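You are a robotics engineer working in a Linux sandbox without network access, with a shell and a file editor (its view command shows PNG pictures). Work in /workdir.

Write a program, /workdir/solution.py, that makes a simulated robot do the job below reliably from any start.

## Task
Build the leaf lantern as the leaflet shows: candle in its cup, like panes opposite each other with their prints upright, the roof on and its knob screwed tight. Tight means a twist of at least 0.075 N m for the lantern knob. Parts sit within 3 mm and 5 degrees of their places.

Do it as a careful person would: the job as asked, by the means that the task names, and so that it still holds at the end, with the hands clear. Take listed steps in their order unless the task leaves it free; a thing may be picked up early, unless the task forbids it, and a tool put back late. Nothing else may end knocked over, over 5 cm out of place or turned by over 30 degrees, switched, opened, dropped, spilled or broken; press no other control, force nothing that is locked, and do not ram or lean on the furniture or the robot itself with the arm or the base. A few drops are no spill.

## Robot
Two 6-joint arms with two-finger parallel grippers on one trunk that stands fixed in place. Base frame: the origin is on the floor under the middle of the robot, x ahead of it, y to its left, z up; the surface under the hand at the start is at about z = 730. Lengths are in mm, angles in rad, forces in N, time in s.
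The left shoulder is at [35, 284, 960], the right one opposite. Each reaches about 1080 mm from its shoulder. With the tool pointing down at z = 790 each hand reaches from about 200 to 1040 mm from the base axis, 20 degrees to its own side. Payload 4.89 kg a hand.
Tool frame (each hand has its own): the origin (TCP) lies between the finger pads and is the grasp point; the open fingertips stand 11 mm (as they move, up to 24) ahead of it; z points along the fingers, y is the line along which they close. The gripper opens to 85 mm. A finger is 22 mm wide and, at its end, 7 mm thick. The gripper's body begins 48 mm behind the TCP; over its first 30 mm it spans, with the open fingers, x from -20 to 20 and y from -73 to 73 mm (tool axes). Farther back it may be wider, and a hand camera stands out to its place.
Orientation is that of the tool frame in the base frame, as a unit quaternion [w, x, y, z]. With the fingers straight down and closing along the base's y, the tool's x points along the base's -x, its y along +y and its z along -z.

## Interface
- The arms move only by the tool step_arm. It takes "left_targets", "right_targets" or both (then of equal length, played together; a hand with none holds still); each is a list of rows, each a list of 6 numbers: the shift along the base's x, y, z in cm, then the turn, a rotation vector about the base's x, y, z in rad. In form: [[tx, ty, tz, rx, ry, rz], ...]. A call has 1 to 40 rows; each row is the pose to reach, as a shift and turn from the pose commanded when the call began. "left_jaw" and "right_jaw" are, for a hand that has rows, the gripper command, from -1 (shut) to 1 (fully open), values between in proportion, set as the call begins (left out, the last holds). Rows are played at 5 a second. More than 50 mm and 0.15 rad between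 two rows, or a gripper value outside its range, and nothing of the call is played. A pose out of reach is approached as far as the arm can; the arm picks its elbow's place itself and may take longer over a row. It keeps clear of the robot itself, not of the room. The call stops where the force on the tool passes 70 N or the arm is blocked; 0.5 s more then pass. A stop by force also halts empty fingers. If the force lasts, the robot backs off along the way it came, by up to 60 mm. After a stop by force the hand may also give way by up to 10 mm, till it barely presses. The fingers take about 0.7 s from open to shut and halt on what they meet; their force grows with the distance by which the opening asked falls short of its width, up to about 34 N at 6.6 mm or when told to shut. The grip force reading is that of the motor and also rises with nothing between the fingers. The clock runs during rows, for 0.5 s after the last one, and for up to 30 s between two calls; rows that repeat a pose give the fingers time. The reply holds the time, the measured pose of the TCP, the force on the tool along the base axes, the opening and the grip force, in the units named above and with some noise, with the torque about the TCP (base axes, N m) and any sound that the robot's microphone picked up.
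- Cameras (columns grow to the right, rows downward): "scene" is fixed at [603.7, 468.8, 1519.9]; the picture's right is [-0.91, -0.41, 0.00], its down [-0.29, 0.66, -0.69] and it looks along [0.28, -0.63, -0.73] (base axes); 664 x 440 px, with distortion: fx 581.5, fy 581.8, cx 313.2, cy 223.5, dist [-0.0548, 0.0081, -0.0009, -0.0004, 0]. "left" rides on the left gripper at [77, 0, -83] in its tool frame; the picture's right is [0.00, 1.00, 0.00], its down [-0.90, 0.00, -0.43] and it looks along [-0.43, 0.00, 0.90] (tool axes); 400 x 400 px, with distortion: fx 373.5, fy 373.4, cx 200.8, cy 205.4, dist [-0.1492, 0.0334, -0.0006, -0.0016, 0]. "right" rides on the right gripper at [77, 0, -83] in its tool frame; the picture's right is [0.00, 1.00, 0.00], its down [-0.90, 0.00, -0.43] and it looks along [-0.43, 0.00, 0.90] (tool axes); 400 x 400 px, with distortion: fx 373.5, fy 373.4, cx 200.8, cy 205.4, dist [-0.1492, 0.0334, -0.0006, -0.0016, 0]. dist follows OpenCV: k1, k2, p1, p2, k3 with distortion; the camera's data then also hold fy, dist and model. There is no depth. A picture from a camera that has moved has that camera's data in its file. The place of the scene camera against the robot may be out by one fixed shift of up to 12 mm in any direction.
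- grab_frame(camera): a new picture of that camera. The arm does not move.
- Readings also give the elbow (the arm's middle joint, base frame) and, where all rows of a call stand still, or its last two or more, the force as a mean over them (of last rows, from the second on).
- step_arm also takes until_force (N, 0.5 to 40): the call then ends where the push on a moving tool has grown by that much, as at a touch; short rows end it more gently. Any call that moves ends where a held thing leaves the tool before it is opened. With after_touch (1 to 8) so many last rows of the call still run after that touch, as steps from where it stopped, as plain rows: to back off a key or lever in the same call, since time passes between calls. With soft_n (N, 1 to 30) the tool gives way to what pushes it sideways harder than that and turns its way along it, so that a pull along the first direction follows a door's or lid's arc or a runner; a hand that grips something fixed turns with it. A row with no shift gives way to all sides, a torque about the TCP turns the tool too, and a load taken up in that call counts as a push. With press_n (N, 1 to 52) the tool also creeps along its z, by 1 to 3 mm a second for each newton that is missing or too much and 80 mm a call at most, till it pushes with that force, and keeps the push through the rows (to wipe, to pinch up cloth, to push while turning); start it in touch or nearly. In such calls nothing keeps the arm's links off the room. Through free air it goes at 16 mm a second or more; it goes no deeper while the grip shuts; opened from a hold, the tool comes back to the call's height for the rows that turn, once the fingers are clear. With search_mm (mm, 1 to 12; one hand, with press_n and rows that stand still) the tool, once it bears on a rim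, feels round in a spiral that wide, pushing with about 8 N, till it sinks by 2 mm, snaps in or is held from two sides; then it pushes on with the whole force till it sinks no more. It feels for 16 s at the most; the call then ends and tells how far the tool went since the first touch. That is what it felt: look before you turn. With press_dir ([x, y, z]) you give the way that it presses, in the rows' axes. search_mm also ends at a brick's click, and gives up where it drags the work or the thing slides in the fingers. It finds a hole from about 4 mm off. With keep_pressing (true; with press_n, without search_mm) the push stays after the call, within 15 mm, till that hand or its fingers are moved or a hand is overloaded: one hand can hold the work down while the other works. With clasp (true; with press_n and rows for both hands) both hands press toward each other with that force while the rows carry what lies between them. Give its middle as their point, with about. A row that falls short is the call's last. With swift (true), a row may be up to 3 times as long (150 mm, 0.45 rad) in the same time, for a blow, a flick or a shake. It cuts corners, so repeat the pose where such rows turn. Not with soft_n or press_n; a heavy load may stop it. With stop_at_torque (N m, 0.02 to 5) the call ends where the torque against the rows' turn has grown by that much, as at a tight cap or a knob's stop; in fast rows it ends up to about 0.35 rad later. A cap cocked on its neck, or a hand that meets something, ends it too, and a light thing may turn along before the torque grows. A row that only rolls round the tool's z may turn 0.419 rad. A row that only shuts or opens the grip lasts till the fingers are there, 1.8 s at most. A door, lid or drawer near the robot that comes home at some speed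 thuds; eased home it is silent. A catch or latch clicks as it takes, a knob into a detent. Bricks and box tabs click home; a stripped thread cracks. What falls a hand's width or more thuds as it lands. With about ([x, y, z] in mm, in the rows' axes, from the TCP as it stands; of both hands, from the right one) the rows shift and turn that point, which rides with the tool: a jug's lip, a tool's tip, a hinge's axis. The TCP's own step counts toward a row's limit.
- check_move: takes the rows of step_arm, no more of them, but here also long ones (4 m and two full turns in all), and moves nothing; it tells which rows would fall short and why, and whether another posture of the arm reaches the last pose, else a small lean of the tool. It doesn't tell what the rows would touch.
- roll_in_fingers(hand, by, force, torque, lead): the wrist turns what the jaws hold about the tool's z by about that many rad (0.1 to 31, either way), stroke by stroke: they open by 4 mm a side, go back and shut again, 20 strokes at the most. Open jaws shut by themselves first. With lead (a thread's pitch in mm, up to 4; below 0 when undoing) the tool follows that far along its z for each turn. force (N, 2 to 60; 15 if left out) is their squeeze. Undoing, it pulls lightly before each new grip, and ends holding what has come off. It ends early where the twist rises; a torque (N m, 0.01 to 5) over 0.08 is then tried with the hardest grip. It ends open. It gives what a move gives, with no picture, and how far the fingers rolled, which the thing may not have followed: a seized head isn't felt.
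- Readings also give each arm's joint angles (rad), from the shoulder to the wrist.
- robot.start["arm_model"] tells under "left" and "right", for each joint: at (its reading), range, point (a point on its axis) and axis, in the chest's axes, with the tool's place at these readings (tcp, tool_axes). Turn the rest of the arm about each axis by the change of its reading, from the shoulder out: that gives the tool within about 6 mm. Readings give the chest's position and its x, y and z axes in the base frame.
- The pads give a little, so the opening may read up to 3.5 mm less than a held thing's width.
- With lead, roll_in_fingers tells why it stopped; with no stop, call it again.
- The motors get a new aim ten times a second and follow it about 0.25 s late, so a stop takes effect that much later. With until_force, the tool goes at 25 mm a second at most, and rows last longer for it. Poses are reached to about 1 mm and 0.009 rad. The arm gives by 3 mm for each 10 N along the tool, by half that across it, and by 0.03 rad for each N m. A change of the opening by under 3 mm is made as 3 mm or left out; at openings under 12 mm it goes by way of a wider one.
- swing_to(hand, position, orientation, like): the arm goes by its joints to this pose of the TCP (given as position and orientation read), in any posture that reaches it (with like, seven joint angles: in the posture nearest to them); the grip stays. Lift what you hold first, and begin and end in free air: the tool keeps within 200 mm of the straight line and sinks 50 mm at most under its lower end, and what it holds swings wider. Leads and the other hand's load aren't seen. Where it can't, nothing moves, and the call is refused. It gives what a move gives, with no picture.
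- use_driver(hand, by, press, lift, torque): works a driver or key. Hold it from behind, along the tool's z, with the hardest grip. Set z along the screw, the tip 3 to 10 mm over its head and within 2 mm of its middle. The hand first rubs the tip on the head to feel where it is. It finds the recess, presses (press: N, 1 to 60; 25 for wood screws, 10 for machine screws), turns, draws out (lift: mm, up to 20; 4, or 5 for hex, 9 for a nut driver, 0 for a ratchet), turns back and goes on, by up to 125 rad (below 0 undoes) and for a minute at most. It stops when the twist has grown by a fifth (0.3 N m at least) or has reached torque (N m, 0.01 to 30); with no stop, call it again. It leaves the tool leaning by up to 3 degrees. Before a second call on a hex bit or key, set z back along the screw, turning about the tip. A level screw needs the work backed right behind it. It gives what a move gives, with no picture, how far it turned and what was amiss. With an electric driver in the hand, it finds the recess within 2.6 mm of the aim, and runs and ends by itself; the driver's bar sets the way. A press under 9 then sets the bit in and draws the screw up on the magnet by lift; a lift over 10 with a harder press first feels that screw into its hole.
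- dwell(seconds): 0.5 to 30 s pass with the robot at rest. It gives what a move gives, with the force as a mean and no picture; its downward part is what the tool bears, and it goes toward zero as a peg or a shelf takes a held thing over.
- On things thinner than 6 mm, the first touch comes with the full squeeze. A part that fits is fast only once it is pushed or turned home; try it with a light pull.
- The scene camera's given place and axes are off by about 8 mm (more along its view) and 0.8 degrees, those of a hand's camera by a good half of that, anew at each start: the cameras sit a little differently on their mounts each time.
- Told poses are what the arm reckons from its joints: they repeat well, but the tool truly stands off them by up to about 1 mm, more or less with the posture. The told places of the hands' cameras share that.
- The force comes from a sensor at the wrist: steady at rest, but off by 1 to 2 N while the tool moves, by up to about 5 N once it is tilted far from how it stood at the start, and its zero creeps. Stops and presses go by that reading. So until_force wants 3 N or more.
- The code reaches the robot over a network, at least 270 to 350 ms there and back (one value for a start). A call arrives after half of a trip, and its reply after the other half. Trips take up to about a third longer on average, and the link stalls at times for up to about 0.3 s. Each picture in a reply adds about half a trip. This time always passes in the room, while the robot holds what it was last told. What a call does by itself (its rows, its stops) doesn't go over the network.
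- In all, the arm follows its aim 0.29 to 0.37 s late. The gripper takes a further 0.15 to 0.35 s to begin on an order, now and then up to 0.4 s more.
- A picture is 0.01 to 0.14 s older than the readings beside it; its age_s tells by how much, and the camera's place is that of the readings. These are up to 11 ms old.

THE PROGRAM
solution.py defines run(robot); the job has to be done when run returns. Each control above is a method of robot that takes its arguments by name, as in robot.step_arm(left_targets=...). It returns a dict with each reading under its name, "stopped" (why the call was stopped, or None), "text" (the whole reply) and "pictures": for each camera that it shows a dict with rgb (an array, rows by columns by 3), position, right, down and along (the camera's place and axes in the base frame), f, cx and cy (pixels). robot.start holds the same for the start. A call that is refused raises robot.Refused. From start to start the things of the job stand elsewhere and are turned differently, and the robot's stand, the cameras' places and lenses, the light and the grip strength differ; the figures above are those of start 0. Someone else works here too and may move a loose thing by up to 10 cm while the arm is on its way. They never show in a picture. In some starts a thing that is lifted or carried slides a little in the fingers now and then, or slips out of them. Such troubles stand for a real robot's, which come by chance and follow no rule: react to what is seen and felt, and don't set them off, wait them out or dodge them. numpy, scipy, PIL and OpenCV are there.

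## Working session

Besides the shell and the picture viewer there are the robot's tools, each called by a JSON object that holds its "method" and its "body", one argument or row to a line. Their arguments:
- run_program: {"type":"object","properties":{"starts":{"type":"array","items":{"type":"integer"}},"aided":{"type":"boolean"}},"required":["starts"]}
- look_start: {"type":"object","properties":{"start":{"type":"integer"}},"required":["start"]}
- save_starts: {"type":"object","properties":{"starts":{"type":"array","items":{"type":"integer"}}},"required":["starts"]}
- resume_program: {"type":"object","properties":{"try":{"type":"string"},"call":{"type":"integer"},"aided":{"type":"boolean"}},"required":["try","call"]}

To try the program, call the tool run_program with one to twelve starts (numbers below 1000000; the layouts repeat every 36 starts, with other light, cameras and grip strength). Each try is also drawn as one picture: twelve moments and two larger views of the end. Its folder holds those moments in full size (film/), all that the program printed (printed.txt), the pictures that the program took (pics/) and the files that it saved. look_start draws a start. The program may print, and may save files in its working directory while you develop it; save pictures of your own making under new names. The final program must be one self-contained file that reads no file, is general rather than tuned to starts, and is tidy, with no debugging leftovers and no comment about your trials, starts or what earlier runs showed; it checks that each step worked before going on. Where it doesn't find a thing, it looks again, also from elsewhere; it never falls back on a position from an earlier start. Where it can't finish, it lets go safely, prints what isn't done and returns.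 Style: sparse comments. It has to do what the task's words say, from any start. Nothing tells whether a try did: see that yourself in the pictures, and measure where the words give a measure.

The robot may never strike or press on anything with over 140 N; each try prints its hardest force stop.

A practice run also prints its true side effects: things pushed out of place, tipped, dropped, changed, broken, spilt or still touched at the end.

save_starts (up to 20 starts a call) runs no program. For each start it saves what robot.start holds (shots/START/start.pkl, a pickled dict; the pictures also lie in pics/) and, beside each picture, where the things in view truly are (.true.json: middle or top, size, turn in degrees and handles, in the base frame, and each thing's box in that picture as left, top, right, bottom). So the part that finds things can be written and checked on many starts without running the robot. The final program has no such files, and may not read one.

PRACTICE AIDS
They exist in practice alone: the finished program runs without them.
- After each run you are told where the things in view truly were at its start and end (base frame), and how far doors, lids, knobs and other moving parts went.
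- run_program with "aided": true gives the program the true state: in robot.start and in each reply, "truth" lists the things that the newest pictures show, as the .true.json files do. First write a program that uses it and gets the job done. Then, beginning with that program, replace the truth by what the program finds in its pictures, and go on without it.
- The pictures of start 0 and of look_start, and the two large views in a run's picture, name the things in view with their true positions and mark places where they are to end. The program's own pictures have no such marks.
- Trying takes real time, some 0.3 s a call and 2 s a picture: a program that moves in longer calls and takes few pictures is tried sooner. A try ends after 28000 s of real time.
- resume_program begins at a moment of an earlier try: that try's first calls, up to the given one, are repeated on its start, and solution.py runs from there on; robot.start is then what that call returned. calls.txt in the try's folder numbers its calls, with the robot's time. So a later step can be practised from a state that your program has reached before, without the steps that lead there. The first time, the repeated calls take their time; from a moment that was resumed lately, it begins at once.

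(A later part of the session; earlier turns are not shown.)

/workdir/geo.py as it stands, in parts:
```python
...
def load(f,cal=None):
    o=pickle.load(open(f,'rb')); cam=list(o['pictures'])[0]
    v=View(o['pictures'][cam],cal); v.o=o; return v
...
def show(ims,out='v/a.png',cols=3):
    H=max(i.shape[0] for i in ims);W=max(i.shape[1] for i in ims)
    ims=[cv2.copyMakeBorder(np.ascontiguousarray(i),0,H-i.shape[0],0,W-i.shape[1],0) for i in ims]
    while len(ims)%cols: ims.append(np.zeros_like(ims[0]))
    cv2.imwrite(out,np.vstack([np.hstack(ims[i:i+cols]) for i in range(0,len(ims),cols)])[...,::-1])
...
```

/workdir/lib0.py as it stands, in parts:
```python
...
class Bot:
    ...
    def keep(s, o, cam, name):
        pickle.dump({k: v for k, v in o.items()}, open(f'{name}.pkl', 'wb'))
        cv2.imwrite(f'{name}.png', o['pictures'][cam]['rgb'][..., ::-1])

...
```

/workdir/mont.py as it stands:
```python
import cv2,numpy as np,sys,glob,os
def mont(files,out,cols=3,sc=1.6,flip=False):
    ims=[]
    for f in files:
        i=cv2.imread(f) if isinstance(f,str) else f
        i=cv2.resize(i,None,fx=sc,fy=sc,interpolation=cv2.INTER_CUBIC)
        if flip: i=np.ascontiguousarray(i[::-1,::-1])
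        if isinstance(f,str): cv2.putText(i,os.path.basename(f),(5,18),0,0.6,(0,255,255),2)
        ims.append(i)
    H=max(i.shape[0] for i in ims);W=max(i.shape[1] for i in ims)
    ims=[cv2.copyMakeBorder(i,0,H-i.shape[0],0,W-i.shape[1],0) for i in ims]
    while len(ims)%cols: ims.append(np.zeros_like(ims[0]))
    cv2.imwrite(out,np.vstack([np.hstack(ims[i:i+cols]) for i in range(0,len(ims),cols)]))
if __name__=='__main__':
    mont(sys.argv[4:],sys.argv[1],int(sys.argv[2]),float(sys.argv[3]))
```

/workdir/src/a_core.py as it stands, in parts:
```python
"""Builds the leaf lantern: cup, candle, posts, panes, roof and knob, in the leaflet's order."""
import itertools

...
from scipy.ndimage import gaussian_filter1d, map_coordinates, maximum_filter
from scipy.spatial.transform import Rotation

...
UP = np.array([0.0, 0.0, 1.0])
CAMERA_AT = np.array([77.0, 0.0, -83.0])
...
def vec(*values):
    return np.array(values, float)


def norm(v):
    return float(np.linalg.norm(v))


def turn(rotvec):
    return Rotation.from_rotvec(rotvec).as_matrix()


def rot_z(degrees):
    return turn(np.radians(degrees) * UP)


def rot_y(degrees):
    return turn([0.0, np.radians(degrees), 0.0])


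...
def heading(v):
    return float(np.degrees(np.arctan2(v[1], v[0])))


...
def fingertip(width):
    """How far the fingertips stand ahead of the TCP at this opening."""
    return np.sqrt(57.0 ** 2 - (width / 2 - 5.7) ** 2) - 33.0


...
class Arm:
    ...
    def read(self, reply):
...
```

View /workdir/v/a.png

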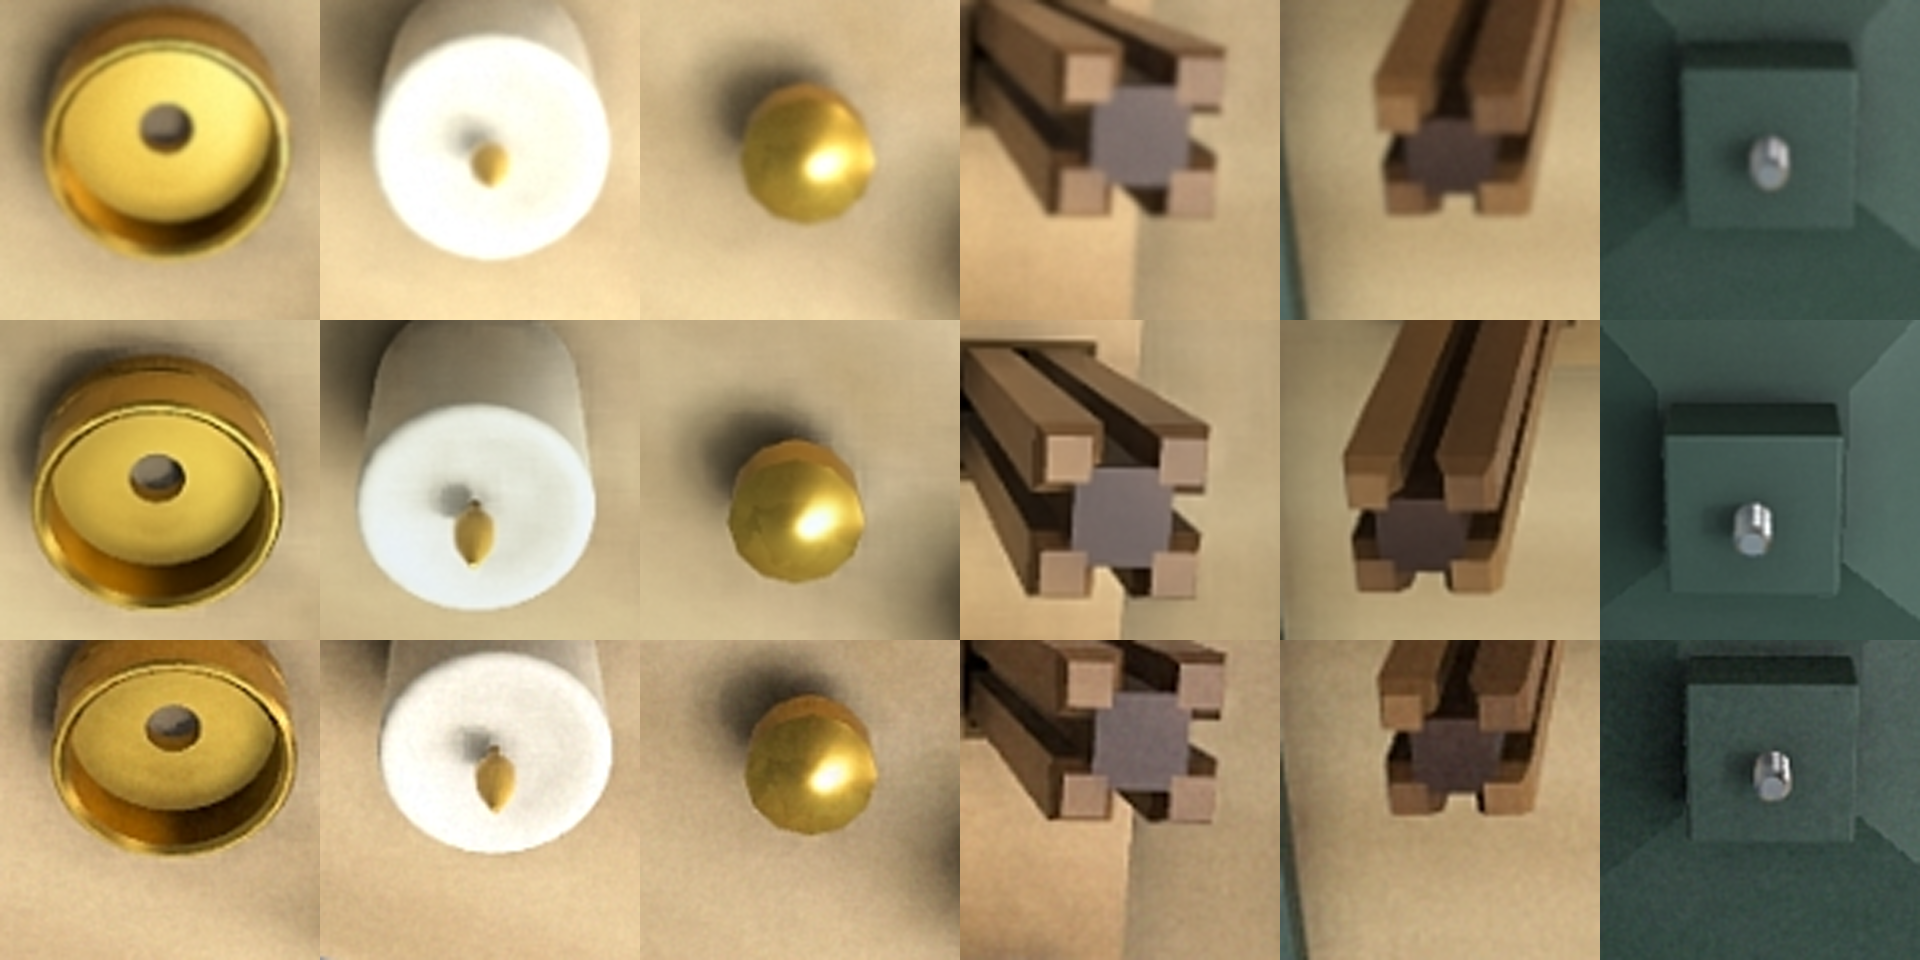

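```bash
cd /workdir && cat > src/b_see.py <<'E'


# ---------------------------------------------------------------- shapes

class Solid:
    """A convex body: its bounding planes and points along its edges."""

    def __init__(self, corners, keep=None, creases=True):
        self.corners = corners = np.array(corners, float)
        hull = ConvexHull(corners)
        self.planes = np.unique(hull.equations.round(5), axis=0)
        rows = []
        for i, k in itertools.product(range(len(hull.simplices)), range(3)):
            a, b = hull.equations[[i, hull.neighbors[i, k]], :3]
            if i < hull.neighbors[i, k] and a @ b < 0.9999:
                p, q = corners[np.delete(hull.simplices[i], k)]
                count = max(round(norm(q - p) / 2.2), 1)
                rows += [(p + (q - p) * (j + 0.5) / count, (q - p) / norm(q - p), a, b) for j in range(count)]
        self.edges = np.array([row for row in rows if keep is None or keep(*row[0])]).reshape(-1, 4, 3)
        self.creases = creases

    def outline(self, eye):
        """Points, directions and inward directions of the edges that face the eye."""
        points, along, a, b = self.edges.transpose(1, 0, 2)
        front_a, front_b = ((eye - points) * a).sum(1) > 0, ((eye - points) * b).sum(1) > 0
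        rim = front_a != front_b
        seen = rim | (front_a & front_b & ((a * b).sum(1) < 0.5) & self.creases)
        return points[seen], along[seen], (-(a + b) * rim[:, None])[seen]

    def hides(self, points, eye, margin):
        near = points @ self.planes[:, :3].T + self.planes[:, 3] - margin
        far = self.planes[:, :3] @ eye + self.planes[:, 3] - margin
        share = near / np.where(near == far, 1e-9, near - far)
        enter = np.where(near > 0, np.where(far < 0, share, 9.0), 0.0).max(1)
        return enter < np.where((near <= 0) & (far > 0), share, 1.0).min(1)

    def distance(self, points):
        return (points @ self.planes[:, :3].T + self.planes[:, 3]).max(-1)


def box(half_x, half_y, low, high, **options):
    return Solid(list(itertools.product((-half_x, half_x), (-half_y, half_y), (low, high))), **options)


def lathe(profile, sides=36, **options):
    angles = np.arange(sides) * 2 * np.pi / sides
    return Solid([(r * np.cos(a), r * np.sin(a), z) for r, z in profile for a in angles], creases=False, **options)


def square_stack(profile, **options):
    return Solid([(i * r, j * r, z) for r, z in profile for i in (-1, 1) for j in (-1, 1)], **options)


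SHAPES = {
    "base": [box(66, 66, 0, 26)],
    "cup": [lathe([(23.5, 0), (23.5, 20)])],
    "candle": [lathe([(20, 0), (20, 49)]), lathe([(3, 49), (3, 63)], 8, keep=lambda x, y, z: False)],
    "post": [box(9, 9, 0, 110, keep=lambda x, y, z: z > 22 and min(abs(x), abs(y)) > 4)],
    "pane": [box(42.5, 1.5, 0, 88)],
    "roof": [square_stack([(66, 0), (66, 10), (20, 34)]), box(15, 15, 34, 51, keep=lambda x, y, z: z > 40),
             lathe([(3, 51), (3, 62)], 16)],
    "knob": [lathe([(12.3, 14), (12.3, 20), (5, 28)], 24), lathe([(9, 0), (9, 14)], 24)],
}


class Part:
    """A thing with its pose; the origin is the middle of its foot."""

    def __init__(self, kind, pos, axes=None, solids=None):
        self.kind, self.pos = kind, np.array(pos, float)
        self.axes = np.eye(3) if axes is None else axes
        self.solids = solids or SHAPES[kind]

    def world(self, points):
        return self.pos + np.asarray(points) @ self.axes.T

    def local(self, points):
        return (np.asarray(points) - self.pos) @ self.axes

    @property
    def yaw(self):
        return heading(self.axes[:, 0])

    def hides(self, points, eye, margin):
        return np.any([s.hides(self.local(points), self.local(eye), margin) for s in self.solids], axis=0)


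def finger_solids(width):
    tip, half = fingertip(width), width / 2
    profile = [(11, half, tip), (11, half + 7, tip), (11, half + 13, tip - 6), (14, half + 20, tip - 36),
               (14, half + 31, tip - 48), (14, half, tip - 48)]
    return [Solid([(i * x, side * y, z) for x, y, z in profile for i in (-1, 1)], keep=lambda x, y, z: False)
            for side in (-1, 1)]


# ---------------------------------------------------------------- pictures

class View:
    """A picture and its camera; mount holds the camera's measured shift and turn against its told place."""

    def __init__(self, picture, mount):
        self.rgb = picture["rgb"].astype(np.float32)
        u, _, vt = np.linalg.svd(np.array([picture["right"], picture["down"], picture["along"]], float).T)
        self.told, self.told_axes = np.array(picture["position"], float), u @ vt
        self.focal = vec(picture["f"], picture.get("fy", picture["f"]))
        self.middle = vec(picture["cx"], picture["cy"])
        self.dist = np.array(picture.get("dist", np.zeros(5)), float)
        self.size = vec(*self.rgb.shape[1::-1])
        self.mount, self.blinds = mount, []

    @property
    def eye(self):
        return self.told + self.told_axes @ self.mount[:3]

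    def project(self, points):
        c = (points - self.eye) @ self.told_axes @ turn(self.mount[3:])
        x, y = np.moveaxis(np.clip(c[..., :2] / np.maximum(c[..., 2:], 1.0), -1.2, 1.2), -1, 0)
        k1, k2, p1, p2, k3 = self.dist
        r = x * x + y * y
        gain = 1 + r * (k1 + r * (k2 + r * k3))
        bent = x * gain + 2 * p1 * x * y + p2 * (r + 2 * x * x), y * gain + p1 * (r + 2 * y * y) + 2 * p2 * x * y
        return np.stack(bent, -1) * self.focal + self.middle

    def shows(self, points, others=(), border=5):
        pixels = self.project(points)
        seen = ((pixels > border) & (pixels < self.size - 1 - border)).all(-1)
        for other in [*others, *self.blinds]:
            seen &= ~other.hides(points, self.eye, 1.2)
        return seen

    def sample(self, image, pixels):
        flat = pixels.reshape(-1, 2).astype(np.float32)
        count = len(flat)
        flat = np.pad(flat, ((0, -count % 512 or 512), (0, 0))).reshape(-1, 512, 2)
        values = cv2.remap(image, flat, None, cv2.INTER_LINEAR, borderMode=cv2.BORDER_REPLICATE)
        return values.reshape(-1, *image.shape[2:])[:count].reshape(*pixels.shape[:-1], *image.shape[2:])

    def outline(self, part, scene):
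        """The part's visible edge points (in its own frame), their pixels, normals and inward signs."""
        eye, rows = part.local(self.eye), []
        for solid in part.solids:
            edges = np.stack(solid.outline(eye), 1)
            for other in part.solids:
                if other is not solid:
                    edges = edges[~other.hides(edges[:, 0], eye, 0.3)]
            rows.append(edges)
        edges = np.concatenate(rows)
        edges = edges[self.shows(part.world(edges[:, 0]), [p for p in scene if p is not part])]
        pixels = self.project(part.world(edges[:, 0]))
        along = self.project(part.world(edges[:, 0] + 0.1 * edges[:, 1])) - pixels
        normals = along[:, ::-1] * [1, -1] / np.maximum(np.linalg.norm(along, axis=1), 1e-9)[:, None]
        inward = np.sign(((self.project(part.world(edges[:, 0] + 0.1 * edges[:, 2])) - pixels) * normals).sum(1))
        return edges[:, 0], pixels, normals * np.where(inward < 0, -1, 1)[:, None], inward != 0

    def trace(self, part, scene, reach):
        """Looks across each visible edge of the part for the step in colour that belongs to it."""
        points, pixels, normals, _ = self.outline(part, scene)
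        tangents = normals[:, ::-1] * [1, -1]
        steps = np.arange(-reach - 3, reach + 3.01, 0.25)
        spots = pixels[:, None, None] + steps[:, None, None] * normals[:, None, None] \
            + vec(-1.5, -0.5, 0.5, 1.5)[:, None] * tangents[:, None, None]
        slope = 4 * np.linalg.norm(gaussian_filter1d(self.sample(self.rgb, spots).mean(2), 2.6, 1, 1), axis=2)
        peak = (slope > np.roll(slope, 1, 1)) & (slope >= np.roll(slope, -1, 1)) & (abs(steps) <= reach)
        merit = peak * np.sqrt(slope) * np.exp(-(steps / reach) ** 2)
        best, rows = np.clip(merit.argmax(1), 1, len(steps) - 2), np.arange(len(points))
        a, b, c = (slope[rows, best + k] for k in (-1, 0, 1))
        offsets = steps[best] + 0.125 * np.clip((a - c) / np.minimum(a - 2 * b + c, -1e-6), -1, 1)
        weights = peak[rows, best] * b ** 2 / (b ** 2 + 5.0 ** 2)
        gaps = pixels[:, None] - pixels
        across, along = abs((gaps * normals[:, None]).sum(2)), abs((gaps * tangents[:, None]).sum(2))
        crowded = ((across > 0.7) & (across < 3.5) & (along < 3) & (abs(normals @ normals.T) > 0.95)).any(1)
        return points, pixels + offsets[:, None] * normals, normals, weights * np.where(crowded, 0.2, 1.0)

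    def support(self, part, scene):
        """The share of the part's outline that the picture bears out, and how many points tell."""
        points, found, normals, weights = self.trace(part, scene, 2.5)
        miss = abs(((self.project(part.world(points)) - found) * normals).sum(1))
        return float(((miss < 1.2) & (weights > 0.05)).sum() / max(len(points), 1)), len(points)


def adjust(sights, scene, move, sigma, reaches=(3.5, 2.5, 2.0)):
    """Tunes the unknowns, which move() applies, till the outlines lie on the edges in the pictures."""
    x, sigma = np.zeros(len(sigma)), np.array(sigma, float)
    for reach in reaches:
        move(x)
        marks = [view.trace(part, scene, reach) for view, part in sights]
        weights = np.concatenate([mark[3] for mark in marks])

        def misses(values):
            move(values)
            return np.concatenate([((view.project(part.world(points)) - found) * normals).sum(1)
                                   for (view, part), (points, found, normals, _) in zip(sights, marks)])

        miss = misses(x)
        slopes = np.array([(misses(x + step) - miss) * 100 for step in np.diag(sigma / 100)]).T
        change = np.zeros(len(x))
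        for softness in (reach / 2, reach / 3, reach / 4, reach / 4):
            w = weights / (1 + ((miss + slopes @ change) / softness) ** 2)
            change = np.linalg.solve(slopes.T * w @ slopes + np.eye(len(x)), -slopes.T @ (w * miss) - x / sigma)
        x = x + change * sigma
    move(x)
    return x
E
sed -i 's/^from scipy.spatial.transform import Rotation/from scipy.spatial import ConvexHull\nfrom scipy.spatial.transform import Rotation/' src/a_core.py
cat > dev.py <<'E'
import pickle,sys,glob,time
for f in sorted(glob.glob('/workdir/src/[a-y]_*.py')): exec(compile(open(f).read(),f,'exec'))
from geo import show
np.set_printoptions(precision=2,suppress=True,linewidth=200)
S=[1,2,3,4,8,9,11,13,16,21,27,33]
def data(s): return pickle.load(open(f'/workdir/runs/012_start{s}/data.pkl','rb'))
MA=rot_y(-25.5)@rot_z(90)
def mk(p,mount):
    v=View(p['pic'],mount)
    ax=v.told_axes@MA.T; v.tool=Part('hand',v.told-ax@CAMERA_AT,ax,finger_solids(p['width'])); v.blinds=[v.tool]
    return v
def draw(v,parts,scene=(),sc=2,crop=None,found=False):
    im=cv2.resize(v.rgb.astype(np.uint8),None,fx=sc,fy=sc,interpolation=cv2.INTER_CUBIC)
    allp=[]
    for p in parts:
        pts,f,n,w=v.trace(p,scene,2.5); px=v.project(p.world(pts)); allp.append(px)
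        for a,b,ww in zip(px,f,w):
            c=(255,0,0) if ww>0.3 else (0,0,255)
            cv2.circle(im,tuple((((a+.5)*sc-.5)*16).round().astype(int)),int(16*.7),c,-1,cv2.LINE_AA,4)
            if found and ww>0.05: cv2.circle(im,tuple((((b+.5)*sc-.5)*16).round().astype(int)),int(16*.6),(0,255,0),-1,cv2.LINE_AA,4)
    if crop:
        a=np.concatenate(allp); c=(((a.min(0)+a.max(0))/2 if len(a) else v.middle)*sc).astype(int)
        im=cv2.copyMakeBorder(im,crop,crop,crop,crop,0)[c[1]:c[1]+2*crop,c[0]:c[0]+2*crop]
    return im
def kit(B):
    K={'base':Part('base',B),'cup':Part('cup',B+[135,78,0]),'candle':Part('candle',B+[135,0,0]),'knob':Part('knob',B+[135,-68,0]),'roof':Part('roof',B+[110,-315,0])}
    for i,(x,y) in enumerate(itertools.product((10,70),(-135,-195))): K['post%d'%i]=Part('post',B+[x,y,0])
    for i,x in enumerate((-4,48,104,160)): K['pane%d'%i]=Part('pane',B+[x,185,0],rot_z(90))
    return K
E
cat > /tmp/c1.py <<'E'
exec(open('/workdir/dev.py').read())
print(Rotation.from_matrix(MA).as_euler('zyx',degrees=True))
out={}
for s in S:
    d=data(s); B=d['B'].astype(float)
    for h in ('right','left'):
        mount=np.zeros(6); K=kit(B); base=K['base']; scene=list(K.values())
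        vs=[mk(d['pics'][f'{h}_cal{i}'],mount) for i in range(5)]
        def move(x):
            mount[:]=x[:6]; base.pos=B+x[6:9]; base.axes=turn([0,0,x[9]])
        t=time.time()
        x=adjust([(v,base) for v in vs],scene,move,[4,4,4,.01,.01,.01,5,5,3,.05],(16,10,6,3.5,2.5,2))
        res=[]
        for v in vs:
            p=Part('base',base.pos,base.axes); p0=base.pos.copy(); a0=base.axes
            def mv(x): p.pos=p0+[x[0],x[1],0]; p.axes=turn([0,0,x[2]])@a0
            y=adjust([(v,p)],[k for k in scene if k is not base],mv,[3,3,.03]); res.append(y[:2])
        print(s,h[0],x[:3],np.degrees(x[3:6]),'base',x[6:9],round(np.degrees(x[9]),2),np.array([v.support(base,scene)[0] for v in vs]),np.array(res).std(0),round(time.time()-t,1))
        out[s,h]=x
pickle.dump(out,open('/tmp/cal.pkl','wb'))
show([draw(v,[base],scene,1.5) for v in vs],'v/a.png',3)
E
python3 /tmp/c1.py
```

```text
[ 90.  -25.5   0. ]
1 r [-2.03  1.35  4.8 ] [ 0.33  0.17 -0.08] base [-0.07 -0.15 -0.36] 0.14 [0.99 0.99 1.   0.98 1.  ] [0.05 0.06] 0.6
1 l [ 1.25 -0.74 -9.15] [0.18 0.21 0.43] base [-0.47 -0.16  0.5 ] -0.07 [0.99 0.82 1.   0.99 1.  ] [0.05 0.06] 0.6
2 r [-2.93  3.3   3.07] [-0.33  0.11 -0.19] base [-0.87  0.62 -0.38] 0.02 [0.99 0.99 1.   0.98 1.  ] [0.03 0.11] 0.5
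2 l [ 0.8  -2.96  3.4 ] [-0.05  0.31 -0.14] base [-0.5  -0.17  1.  ] 0.04 [0.99 0.97 1.   1.   1.  ] [0.07 0.07] 0.5
3 r [ 2.83 -4.24  6.24] [ 0.34 -0.33 -0.33] base [0.64 0.29 1.2 ] 0.05 [0.99 1.   1.   0.82 1.  ] [0.06 0.13] 0.5
3 l [-2.46  5.33  2.53] [-0.01  0.1   0.26] base [0.67 0.11 0.51] 0.14 [1.   1.   1.   0.98 1.  ] [0.04 0.06] 0.5
4 r [2.76 2.83 8.53] [-0.39  0.34 -0.09] base [-0.47 -0.56  0.78] 0.12 [0.99 1.   1.   0.98 1.  ] [0.1  0.16] 0.5
4 l [-2.01  2.9   0.44] [ 0.21 -0.11 -0.2 ] base [-0.26 -0.64  0.17] 0.31 [0.99 0.98 1.   0.98 1.  ] [0.04 0.15] 0.6
8 r [-3.55 -2.35 -1.11] [ 0.05  0.51 -0.15] base [-0.29  0.13  0.16] -0.08 [0.99 1.   1.   0.81 1.  ] [0.07 0.08] 0.6
8 l [-0.45  2.87 -6.94] [-0.42  0.09 -0.24] base [-0.34 -0.58  1.25] 0.05 [0.99 0.8  1.   1.   1.  ] [0.09 0.1 ] 0.5
9 r [-1.38  3.89  3.24] [-0.13 -0.05 -0.06] base [-1.1  -0.35 -1.48] -0.12 [0.99 1.   1.   1.   1.  ] [0.01 0.06] 0.5
9 l [ 3.38 -0.17 -5.36] [-0.01 -0.07 -0.29] base [ 0.41 -0.69  0.24] -0.03 [0.99 0.81 1.   1.   1.  ] [0.04 0.07] 0.5
11 r [-1.86  1.13 -0.14] [0.12 0.11 0.15] base [-1.25 -0.33 -0.25] 0.17 [0.99 0.99 1.   0.88 1.  ] [0.04 0.07] 0.6
11 l [ 1.18 -5.35 -9.54] [-0.27 -0.35 -0.47] base [-0.19 -0.34  0.35] 0.01 [0.99 0.84 1.   0.99 1.  ] [0.03 0.07] 0.5
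13 r [-4.46  1.51 -3.95] [-0.04  0.06  0.4 ] base [-0.3   0.73 -0.18] -0.01 [0.99 0.99 1.   0.86 1.  ] [0.01 0.02] 0.6
13 l [-1.85 -1.27  2.97] [-0.28  0.13  0.08] base [-0.37  0.18  1.06] 0.18 [0.99 0.81 1.   1.   1.  ] [0.06 0.12] 0.5
16 r [-1.43  1.2   6.95] [-0.07  0.16  0.2 ] base [-0.98 -0.05 -0.82] -0.04 [0.99 1.   1.   0.99 1.  ] [0.06 0.09] 0.5
16 l [ -7.63  -7.21 -13.77] [-3.55  1.05 -0.06] base [-1.49 -1.31 11.21] 0.94 [0.69 0.63 0.61 0.5  0.42] [0.18 1.05] 0.6
21 r [ 0.49  0.19 -8.35] [ 0.31 -0.13 -0.16] base [ 0.47  0.51 -0.01] 0.02 [0.99 1.   1.   0.82 1.  ] [0.07 0.15] 0.5
21 l [ 1.51 -4.41 -8.37] [-0.13  0.15  0.27] base [ 0.86 -0.08  1.11] -0.12 [0.99 0.82 1.   1.   1.  ] [0.05 0.08] 0.5
27 r [  0.93   0.93 -13.1 ] [-0.24  0.25 -0.4 ] base [-0.46  0.71 -1.07] 0.27 [0.99 1.   1.   0.82 1.  ] [0.08 0.14] 0.5
27 l [ 1.3   2.54 -1.12] [-0.26 -0.16 -0.05] base [0.06 0.36 1.  ] -0.02 [1.   0.97 1.   0.98 1.  ] [0.01 0.01] 0.5
33 r [ 3.94  4.49 -3.62] [0.41 0.02 0.24] base [-1.33  0.05  0.  ] -0.04 [0.99 0.97 1.   0.99 1.  ] [0.06 0.17] 0.5
33 l [ 0.28 -1.    5.17] [-0.58 -0.14 -0.23] base [-0.52 -0.25  0.26] 0.27 [0.99 0.91 1.   0.97 1.  ] [0.03 0.05] 0.5
```

```bash
cd /workdir && python3 - <<'E'
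s=open('src/b_see.py').read()
i=s.index('def adjust(')
s=s[:i].rstrip('\n')+'''

    @functools.cached_property
    def steepness(self):
        smooth = cv2.GaussianBlur(self.rgb, (0, 0), 0.8)
        gx, gy = (cv2.Sobel(smooth, -1, *order, scale=1 / 8) for order in ((1, 0), (0, 1)))
        return np.stack([(gx * gx).sum(2), (gx * gy).sum(2), (gy * gy).sum(2)], 2)

    def match(self, part, scene, moves):
        """For each (shift, turn) of the part, the summed evidence for its outline, and the count of points."""
        points, pixels, normals, _ = (a[::2] for a in self.outline(part, scene))
        arms = points @ part.axes.T
        flow = [self.project(part.pos + arms + step) - pixels for step in np.eye(3)]
        flow += [100 * (self.project(part.pos + arms + np.cross(step, arms)) - pixels) for step in np.eye(3) / 100]
        tensor = self.sample(self.steepness, pixels + np.tensordot(moves, flow, 1))
        across = (tensor * np.c_[normals[:, 0] ** 2, 2 * normals.prod(1), normals[:, 1] ** 2]).sum(2).clip(0)
        edge = (np.sqrt(across) - 0.7 * np.sqrt((tensor[..., 0] + tensor[..., 2] - across).clip(0))).clip(0)
        return (edge / (edge + 8)).sum(1), len(points)


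def solve(sights, marks, move, sigma, x, reach):
    """One robust least-squares step on the unknowns x, which move() applies and whose spread is sigma."""
    def misses(values):
        move(values)
        return np.concatenate([((view.project(part.world(points)) - found) * normals).sum(1)
                               for (view, part), (points, found, normals, _) in zip(sights, marks)])

    weights, miss, change = np.concatenate([mark[3] for mark in marks]), misses(x), np.zeros(len(x))
    slopes = np.array([(misses(x + step) - miss) * 100 for step in np.diag(sigma / 100)]).T
    for softness in reach / vec(2, 3, 4, 4):
        w = weights / (1 + ((miss + slopes @ change) / softness) ** 2)
        change = np.linalg.solve(slopes.T * w @ slopes + np.eye(len(x)), -slopes.T @ (w * miss) - x / sigma)
    move(x + change * sigma)
    return x + change * sigma


def fit(part, views, scene, spans, sigma, frame=np.eye(3)):
    """Searches within spans, then lays the part's outline on the pictures' edges; gives the share borne out.

    spans and sigma hold three shifts in mm and three turns in degrees, in the axes of frame.
    """
    start, start_axes = part.pos.copy(), part.axes.copy()
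    units = np.kron(np.diag([1, np.pi / 180]), frame.T)

    def move(values):
        step = (offset + values) @ units
        part.pos, part.axes = start + step[:3], turn(step[3:]) @ start_axes

    pixel = min(norm(view.eye - part.pos) / view.focal[0] for view in views)
    size = max(abs(solid.corners).max() for solid in part.solids)
    steps = 1.5 * pixel * np.repeat([1, np.degrees(1 / size)], 3)
    steps *= max(np.prod(2 * spans / steps + 1) / 12000, 1) ** (1 / max(np.count_nonzero(spans), 1))
    grid = np.array(list(itertools.product(*(np.arange(-n, n + 1) for n in np.ceil(spans / steps))))) * steps
    sums, counts = zip(*(view.match(part, scene, grid @ units) for view in views))
    merit = sum(sums) / max(sum(counts), 1) - 0.03 * ((grid / np.maximum(spans, 1e-6)) ** 2).sum(1)
    offset, x, sights = grid[merit.argmax()], np.zeros(6), [(view, part) for view in views]
    x, offset = offset, np.zeros(6)
    for reach in (3.5, 2.5, 2.0):
        move(x)
        x = solve(sights, [view.trace(part, scene, reach) for view in views], move, sigma + 1e-6, x, reach)
    shares, counts = np.transpose([view.support(part, scene) for view in views])
    return float(shares @ counts / max(counts.sum(), 20))


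def calibrate(base, views, scene):
    """Finds the camera's mount and the base's pose from pictures of the base taken all round it."""
    marks, mount, start, start_axes = [], views[0].mount, base.pos.copy(), base.axes.copy()
    others = [part for part in scene if part is not base]
    for view in views:
        seen = Part("base", start, start_axes)
        fit(seen, [view], others, vec(12, 12, 14, 0, 0, 3), vec(9, 9, 9, 1, 1, 3), view.sight_axes(start))
        marks.append(view.trace(seen, others, 2.0))

    def move(values):
        mount[:], base.pos, base.axes = values[:6], start + values[6:9], rot_z(values[9]) @ start_axes

    x = np.r_[mount, np.zeros(4)]
    for reach in (60.0, 15.0, 5.0, 2.0, 2.0):
        x = solve([(view, base) for view in views], marks, move, vec(4, 4, 7, 0.007, 0.007, 0.007, 9, 9, 1.5, 5), x, reach)
    return min(view.support(base, scene)[0] for view in views)
'''
s=s.replace('''    def project(self, points):''','''    def sight_axes(self, point):
        """Axes whose z runs from the point to the camera."""
        return Rotation.align_vectors([self.eye - point], [UP])[0].as_matrix()

    def project(self, points):''')
s=s.replace('''    offset, x, sights = grid[merit.argmax()], np.zeros(6), [(view, part) for view in views]
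    x, offset = offset, np.zeros(6)
''','''    x, sights = grid[merit.argmax()], [(view, part) for view in views]
''').replace('step = (offset + values) @ units','step = values @ units')
open('src/b_see.py','w').write(s)
s=open('src/a_core.py').read().replace('import itertools','import functools\nimport itertools')
open('src/a_core.py','w').write(s)
E
cat > /tmp/c1.py <<'E'
exec(open('/workdir/dev.py').read())
out={}
rng=np.random.default_rng(0)
for s in S:
    d=data(s); B=d['B'].astype(float)
    for h in ('right','left'):
        mount=np.zeros(6); K=kit(B); base=K['base']; scene=list(K.values())
        vs=[mk(d['pics'][f'{h}_cal{i}'],mount) for i in range(5)]
        base.pos[:2]+=rng.uniform(-4,4,2); base.axes=rot_z(rng.uniform(-1.5,1.5))
        t=time.time()
        q=calibrate(base,vs,scene)
        print(s,h[0],mount[:3],np.degrees(mount[3:6]),'base',base.pos-B,round(base.yaw,2),round(q,2),round(time.time()-t,1))
        out[s,h]=mount.copy(),base.pos-B
pickle.dump(out,open('/tmp/cal.pkl','wb'))
show([draw(v,[base],scene,1.5) for v in vs],'v/a.png',3)
E
python3 /tmp/c1.py
```

```text
1 r [-2.02  1.34  4.8 ] [ 0.33  0.17 -0.06] base [-0.07 -0.15 -0.36] 0.11 0.98 1.1
1 l [ 1.24 -0.75 -9.16] [0.17 0.22 0.38] base [-0.46 -0.16  0.51] -0.02 0.82 1.0
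2 r [-2.94  3.38  3.07] [-0.31  0.11 -0.14] base [-0.87  0.62 -0.38] -0.03 0.98 1.0
2 l [ 0.83 -2.95  3.41] [-0.05  0.3  -0.11] base [-0.49 -0.18  0.99] 0.01 0.97 1.0
3 r [ 2.82 -4.25  6.25] [ 0.33 -0.33 -0.3 ] base [0.65 0.28 1.2 ] 0.02 0.82 1.0
3 l [-2.45  5.37  2.55] [-0.01  0.1   0.22] base [0.68 0.14 0.52] 0.17 0.97 1.0
4 r [2.78 2.88 8.53] [-0.37  0.34 -0.07] base [-0.5  -0.53  0.74] 0.12 0.98 1.0
4 l [-2.01  2.9   0.44] [ 0.21 -0.11 -0.18] base [-0.26 -0.64  0.16] 0.29 0.98 1.0
8 r [-3.54 -2.37 -1.1 ] [ 0.05  0.5  -0.11] base [-0.29  0.13  0.15] -0.12 0.81 1.0
8 l [-0.44  2.89 -6.94] [-0.42  0.08 -0.2 ] base [-0.34 -0.58  1.24] 0.02 0.8 1.0
9 r [-1.38  3.91  3.23] [-0.12 -0.05 -0.04] base [-1.12 -0.33 -1.5 ] -0.14 0.99 1.0
9 l [ 3.38 -0.12 -5.38] [-0.01 -0.08 -0.19] base [ 0.41 -0.7   0.25] -0.13 0.81 1.0
11 r [-1.87  1.15 -0.14] [0.12 0.11 0.14] base [-1.25 -0.32 -0.24] 0.19 0.88 1.1
11 l [ 1.18 -5.33 -9.55] [-0.27 -0.36 -0.41] base [-0.19 -0.34  0.35] -0.05 0.84 1.0
13 r [-4.47  1.52 -3.96] [-0.04  0.07  0.36] base [-0.3   0.73 -0.18] 0.03 0.86 1.0
13 l [-1.85 -1.26  2.98] [-0.28  0.13  0.07] base [-0.37  0.18  1.04] 0.19 0.81 1.0
16 r [-1.41  1.19  6.94] [-0.07  0.15  0.19] base [-0.99 -0.07 -0.84] -0.04 0.99 1.0
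16 l [0.34 6.65 0.86] [-0.9  -0.18  0.  ] base [-1.06 -0.8   0.22] 0.15 0.97 1.0
21 r [ 0.49  0.19 -8.36] [ 0.31 -0.13 -0.14] base [ 0.47  0.5  -0.  ] 0.0 0.82 1.0
21 l [ 1.5  -4.4  -8.37] [-0.13  0.16  0.24] base [ 0.86 -0.08  1.11] -0.09 0.82 1.0
27 r [  0.96   0.95 -13.12] [-0.24  0.23 -0.33] base [-0.46  0.7  -1.04] 0.21 0.82 1.0
27 l [ 1.29  2.54 -1.11] [-0.26 -0.16 -0.05] base [0.06 0.36 0.99] -0.03 0.96 1.0
33 r [ 3.94  4.47 -3.62] [0.41 0.02 0.21] base [-1.33  0.05  0.  ] -0.02 0.97 1.0
33 l [ 0.28 -0.99  5.18] [-0.58 -0.14 -0.2 ] base [-0.52 -0.26  0.25] 0.24 0.91 1.0
```

```bash
cd /workdir && cat > /tmp/c2.py <<'E'
exec(open('/workdir/dev.py').read())
cal=pickle.load(open('/tmp/cal.pkl','rb'))
rng=np.random.default_rng(0)
ims=[];R={}
for s in S:
    d=data(s); B=d['B'].astype(float)
    for n,names in (('cup',['cup']),('candle',['candle']),('knob',['knob']),('roof',['roof']),('posts',['post0','post1','post2','post3']),('pane0',['pane0','pane1']),('pane3',['pane3','pane2'])):
        p=d['pics'][n]; m,off=cal[s,p['hand']]; v=mk(p,m); K=kit(B+off); scene=list(K.values())
        for k in names:
            q=K[k]; p0=q.pos.copy(); y0=q.yaw
            q.pos[:2]+=rng.uniform(-6,6,2); rnd=q.kind in('cup','candle','knob')
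            if not rnd: q.axes=rot_z(rng.uniform(-3,3))@q.axes
            t=time.time()
            lean=1.0 if q.kind in('post','pane') else 0
            sup=fit(q,[v],scene,vec(10,10,0,0,0,0 if rnd else 6),vec(10,10,0,lean,lean,0 if rnd else 6))
            top=q.world([0,0,{'post':95,'pane':75}.get(q.kind,0)])
            R.setdefault(k,[]).append(np.r_[top[:2]-p0[:2],q.yaw-y0,np.degrees(q.axes[:2,2]),sup,time.time()-t])
            if s in (1,3,16) and k in('cup','candle','knob','post0','post3'): ims.append(draw(v,[q],scene,3.2,200,True))
for k,r in R.items():
    r=np.array(r); print(k,'mean',r.mean(0),'sd',r.std(0),'minsup',r[:,5].min().round(2))
show(ims,'v/a.png',5)
E
python3 /tmp/c2.py
```

```text
cup mean [-0.72 -1.59 -0.    0.    0.    0.68  0.02] sd [0.98 1.83 0.   0.   0.   0.07 0.  ] minsup 0.56
candle mean [-1.63 -0.82  0.   -0.   -0.    0.74  0.03] sd [0.3  0.26 0.   0.   0.   0.08 0.  ] minsup 0.56
knob mean [ 1.09  0.87 -0.    0.    0.    0.77  0.02] sd [0.33 0.32 0.   0.   0.   0.04 0.  ] minsup 0.72
roof mean [ 0.17  0.22  0.05 -0.    0.    0.9   0.12] sd [0.33 0.12 0.1  0.   0.   0.07 0.01] minsup 0.81
post0 mean [-0.44  0.12  0.31 -0.06  0.05  0.93  0.05] sd [0.32 0.29 0.17 0.36 0.49 0.03 0.  ] minsup 0.88
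post1 mean [-1.14 -0.94 -1.64 -0.4   0.39  0.82  0.04] sd [5.03 4.12 5.29 0.45 0.34 0.08 0.  ] minsup 0.7
post2 mean [-3.49 -1.35  5.82  0.46  0.14  0.87  0.04] sd [0.74 0.37 0.93 0.24 0.09 0.02 0.  ] minsup 0.84
post3 mean [ 1.45 -1.06 -4.26 -0.28  0.2   0.89  0.04] sd [1.08 0.69 1.88 0.32 0.17 0.02 0.  ] minsup 0.85
pane0 mean [ 1.4  -1.44  0.12  0.71  0.84  0.86  0.08] sd [1.14 1.32 0.18 0.66 0.66 0.07 0.01] minsup 0.74
pane1 mean [-1.24  0.3   0.13 -1.03  0.01  0.84  0.08] sd [0.15 0.38 0.14 0.44 0.42 0.05 0.01] minsup 0.77
pane3 mean [ 0.09 -0.01  0.03  0.04 -0.01  0.97  0.08] sd [0.14 0.46 0.18 0.09 0.15 0.07 0.  ] minsup 0.8
pane2 mean [-1.63 -1.15  0.61 -0.01  1.49  0.95  0.08] sd [0.16 0.25 0.16 0.11 0.32 0.01 0.01] minsup 0.93
```

View /workdir/v/a.png

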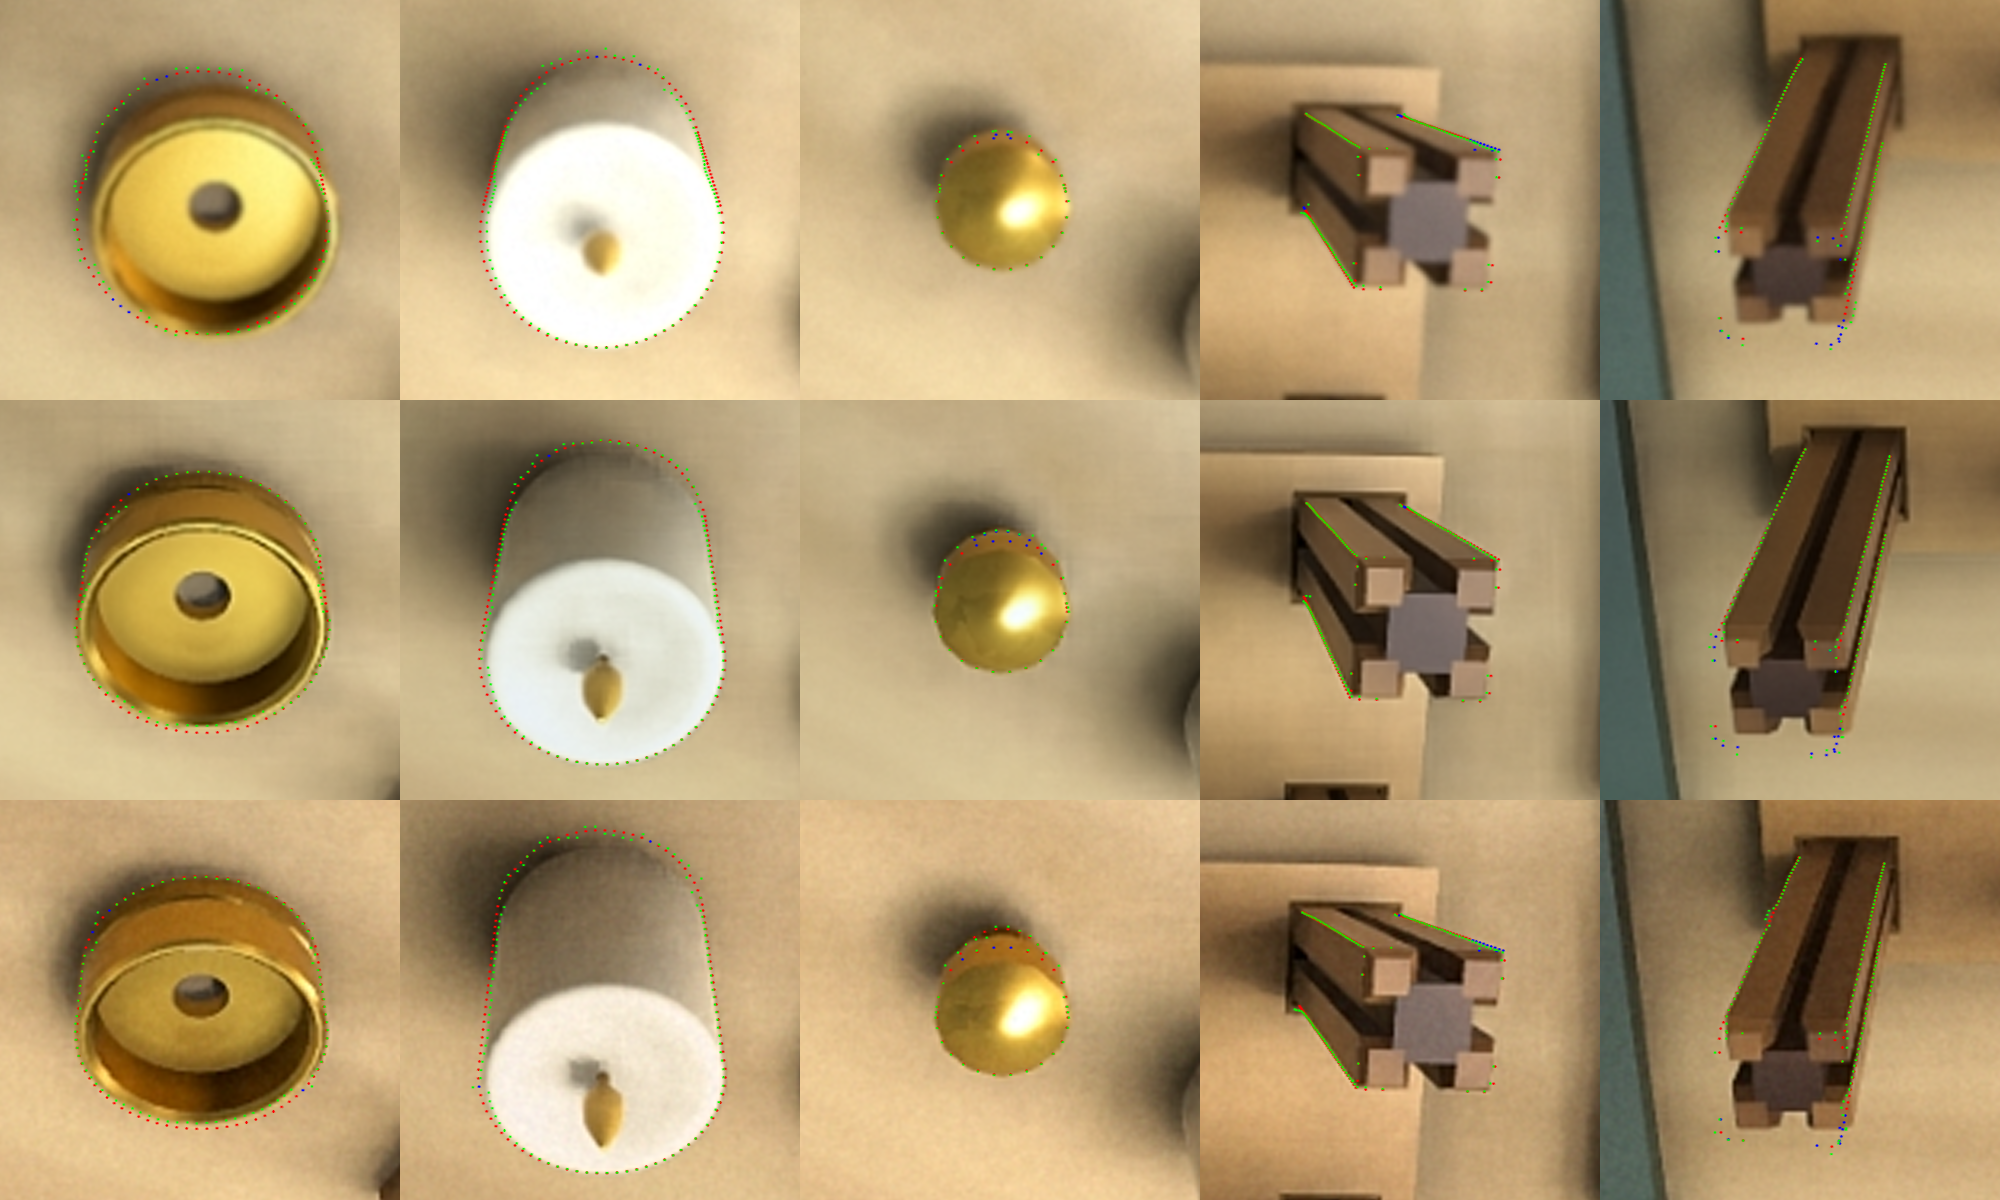

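```bash
cd /workdir && ls runs/004_start0/*.png runs/005_start0/*.png runs/006_start0/*.png runs/010_start0/*.png runs/011_start0/*.png | sed 's/.*runs.//' | tr '\n' ' '; python3 mont.py v/a.png 5 1.0 $(ls runs/004_start0/*.png runs/005_start0/*.png | grep -v film)
```

```text
004_start0/base_a.png 004_start0/base_b.png 004_start0/base_c.png 004_start0/candle_a.png 004_start0/cup_a.png 004_start0/cup_b.png 004_start0/film.png 004_start0/knob_a.png 004_start0/pane_a.png 004_start0/pane_b.png 004_start0/pane_c.png 004_start0/pane_d.png 004_start0/post_a.png 004_start0/post_b.png 004_start0/post_c.png 004_start0/post_d.png 004_start0/post_e.png 004_start0/roof_a.png 004_start0/roof_b.png 005_start0/film.png 005_start0/g_a.png 005_start0/g_b.png 005_start0/g_c.png 005_start0/g_d.png 005_start0/g_e.png 005_start0/g_f.png 005_start0/knob_below.png 005_start0/knob_held.png 005_start0/knob_pre.png 005_start0/knob_side.png 005_start0/post_below.png 005_start0/post_held.png 005_start0/post_pre.png 005_start0/post_side.png 005_start0/roof_below.png 005_start0/roof_held.png 005_start0/roof_pre.png 005_start0/roof_side.png 005_start0/self0.png 005_start0/self40.png 006_start0/candle_in.png 006_start0/cup_in.png 006_start0/film.png 006_start0/posts_in.png 010_start0/film.png 010_start0/knob_held.png 010_start0/knob_over.png 010_start0/knob_touch.png 010_start0/roll0.png 010_start0/roll1.png 010_start0/roll2.png 010_start0/roof_on.png 010_start0/roof_over.png 011_start0/film.png 
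```

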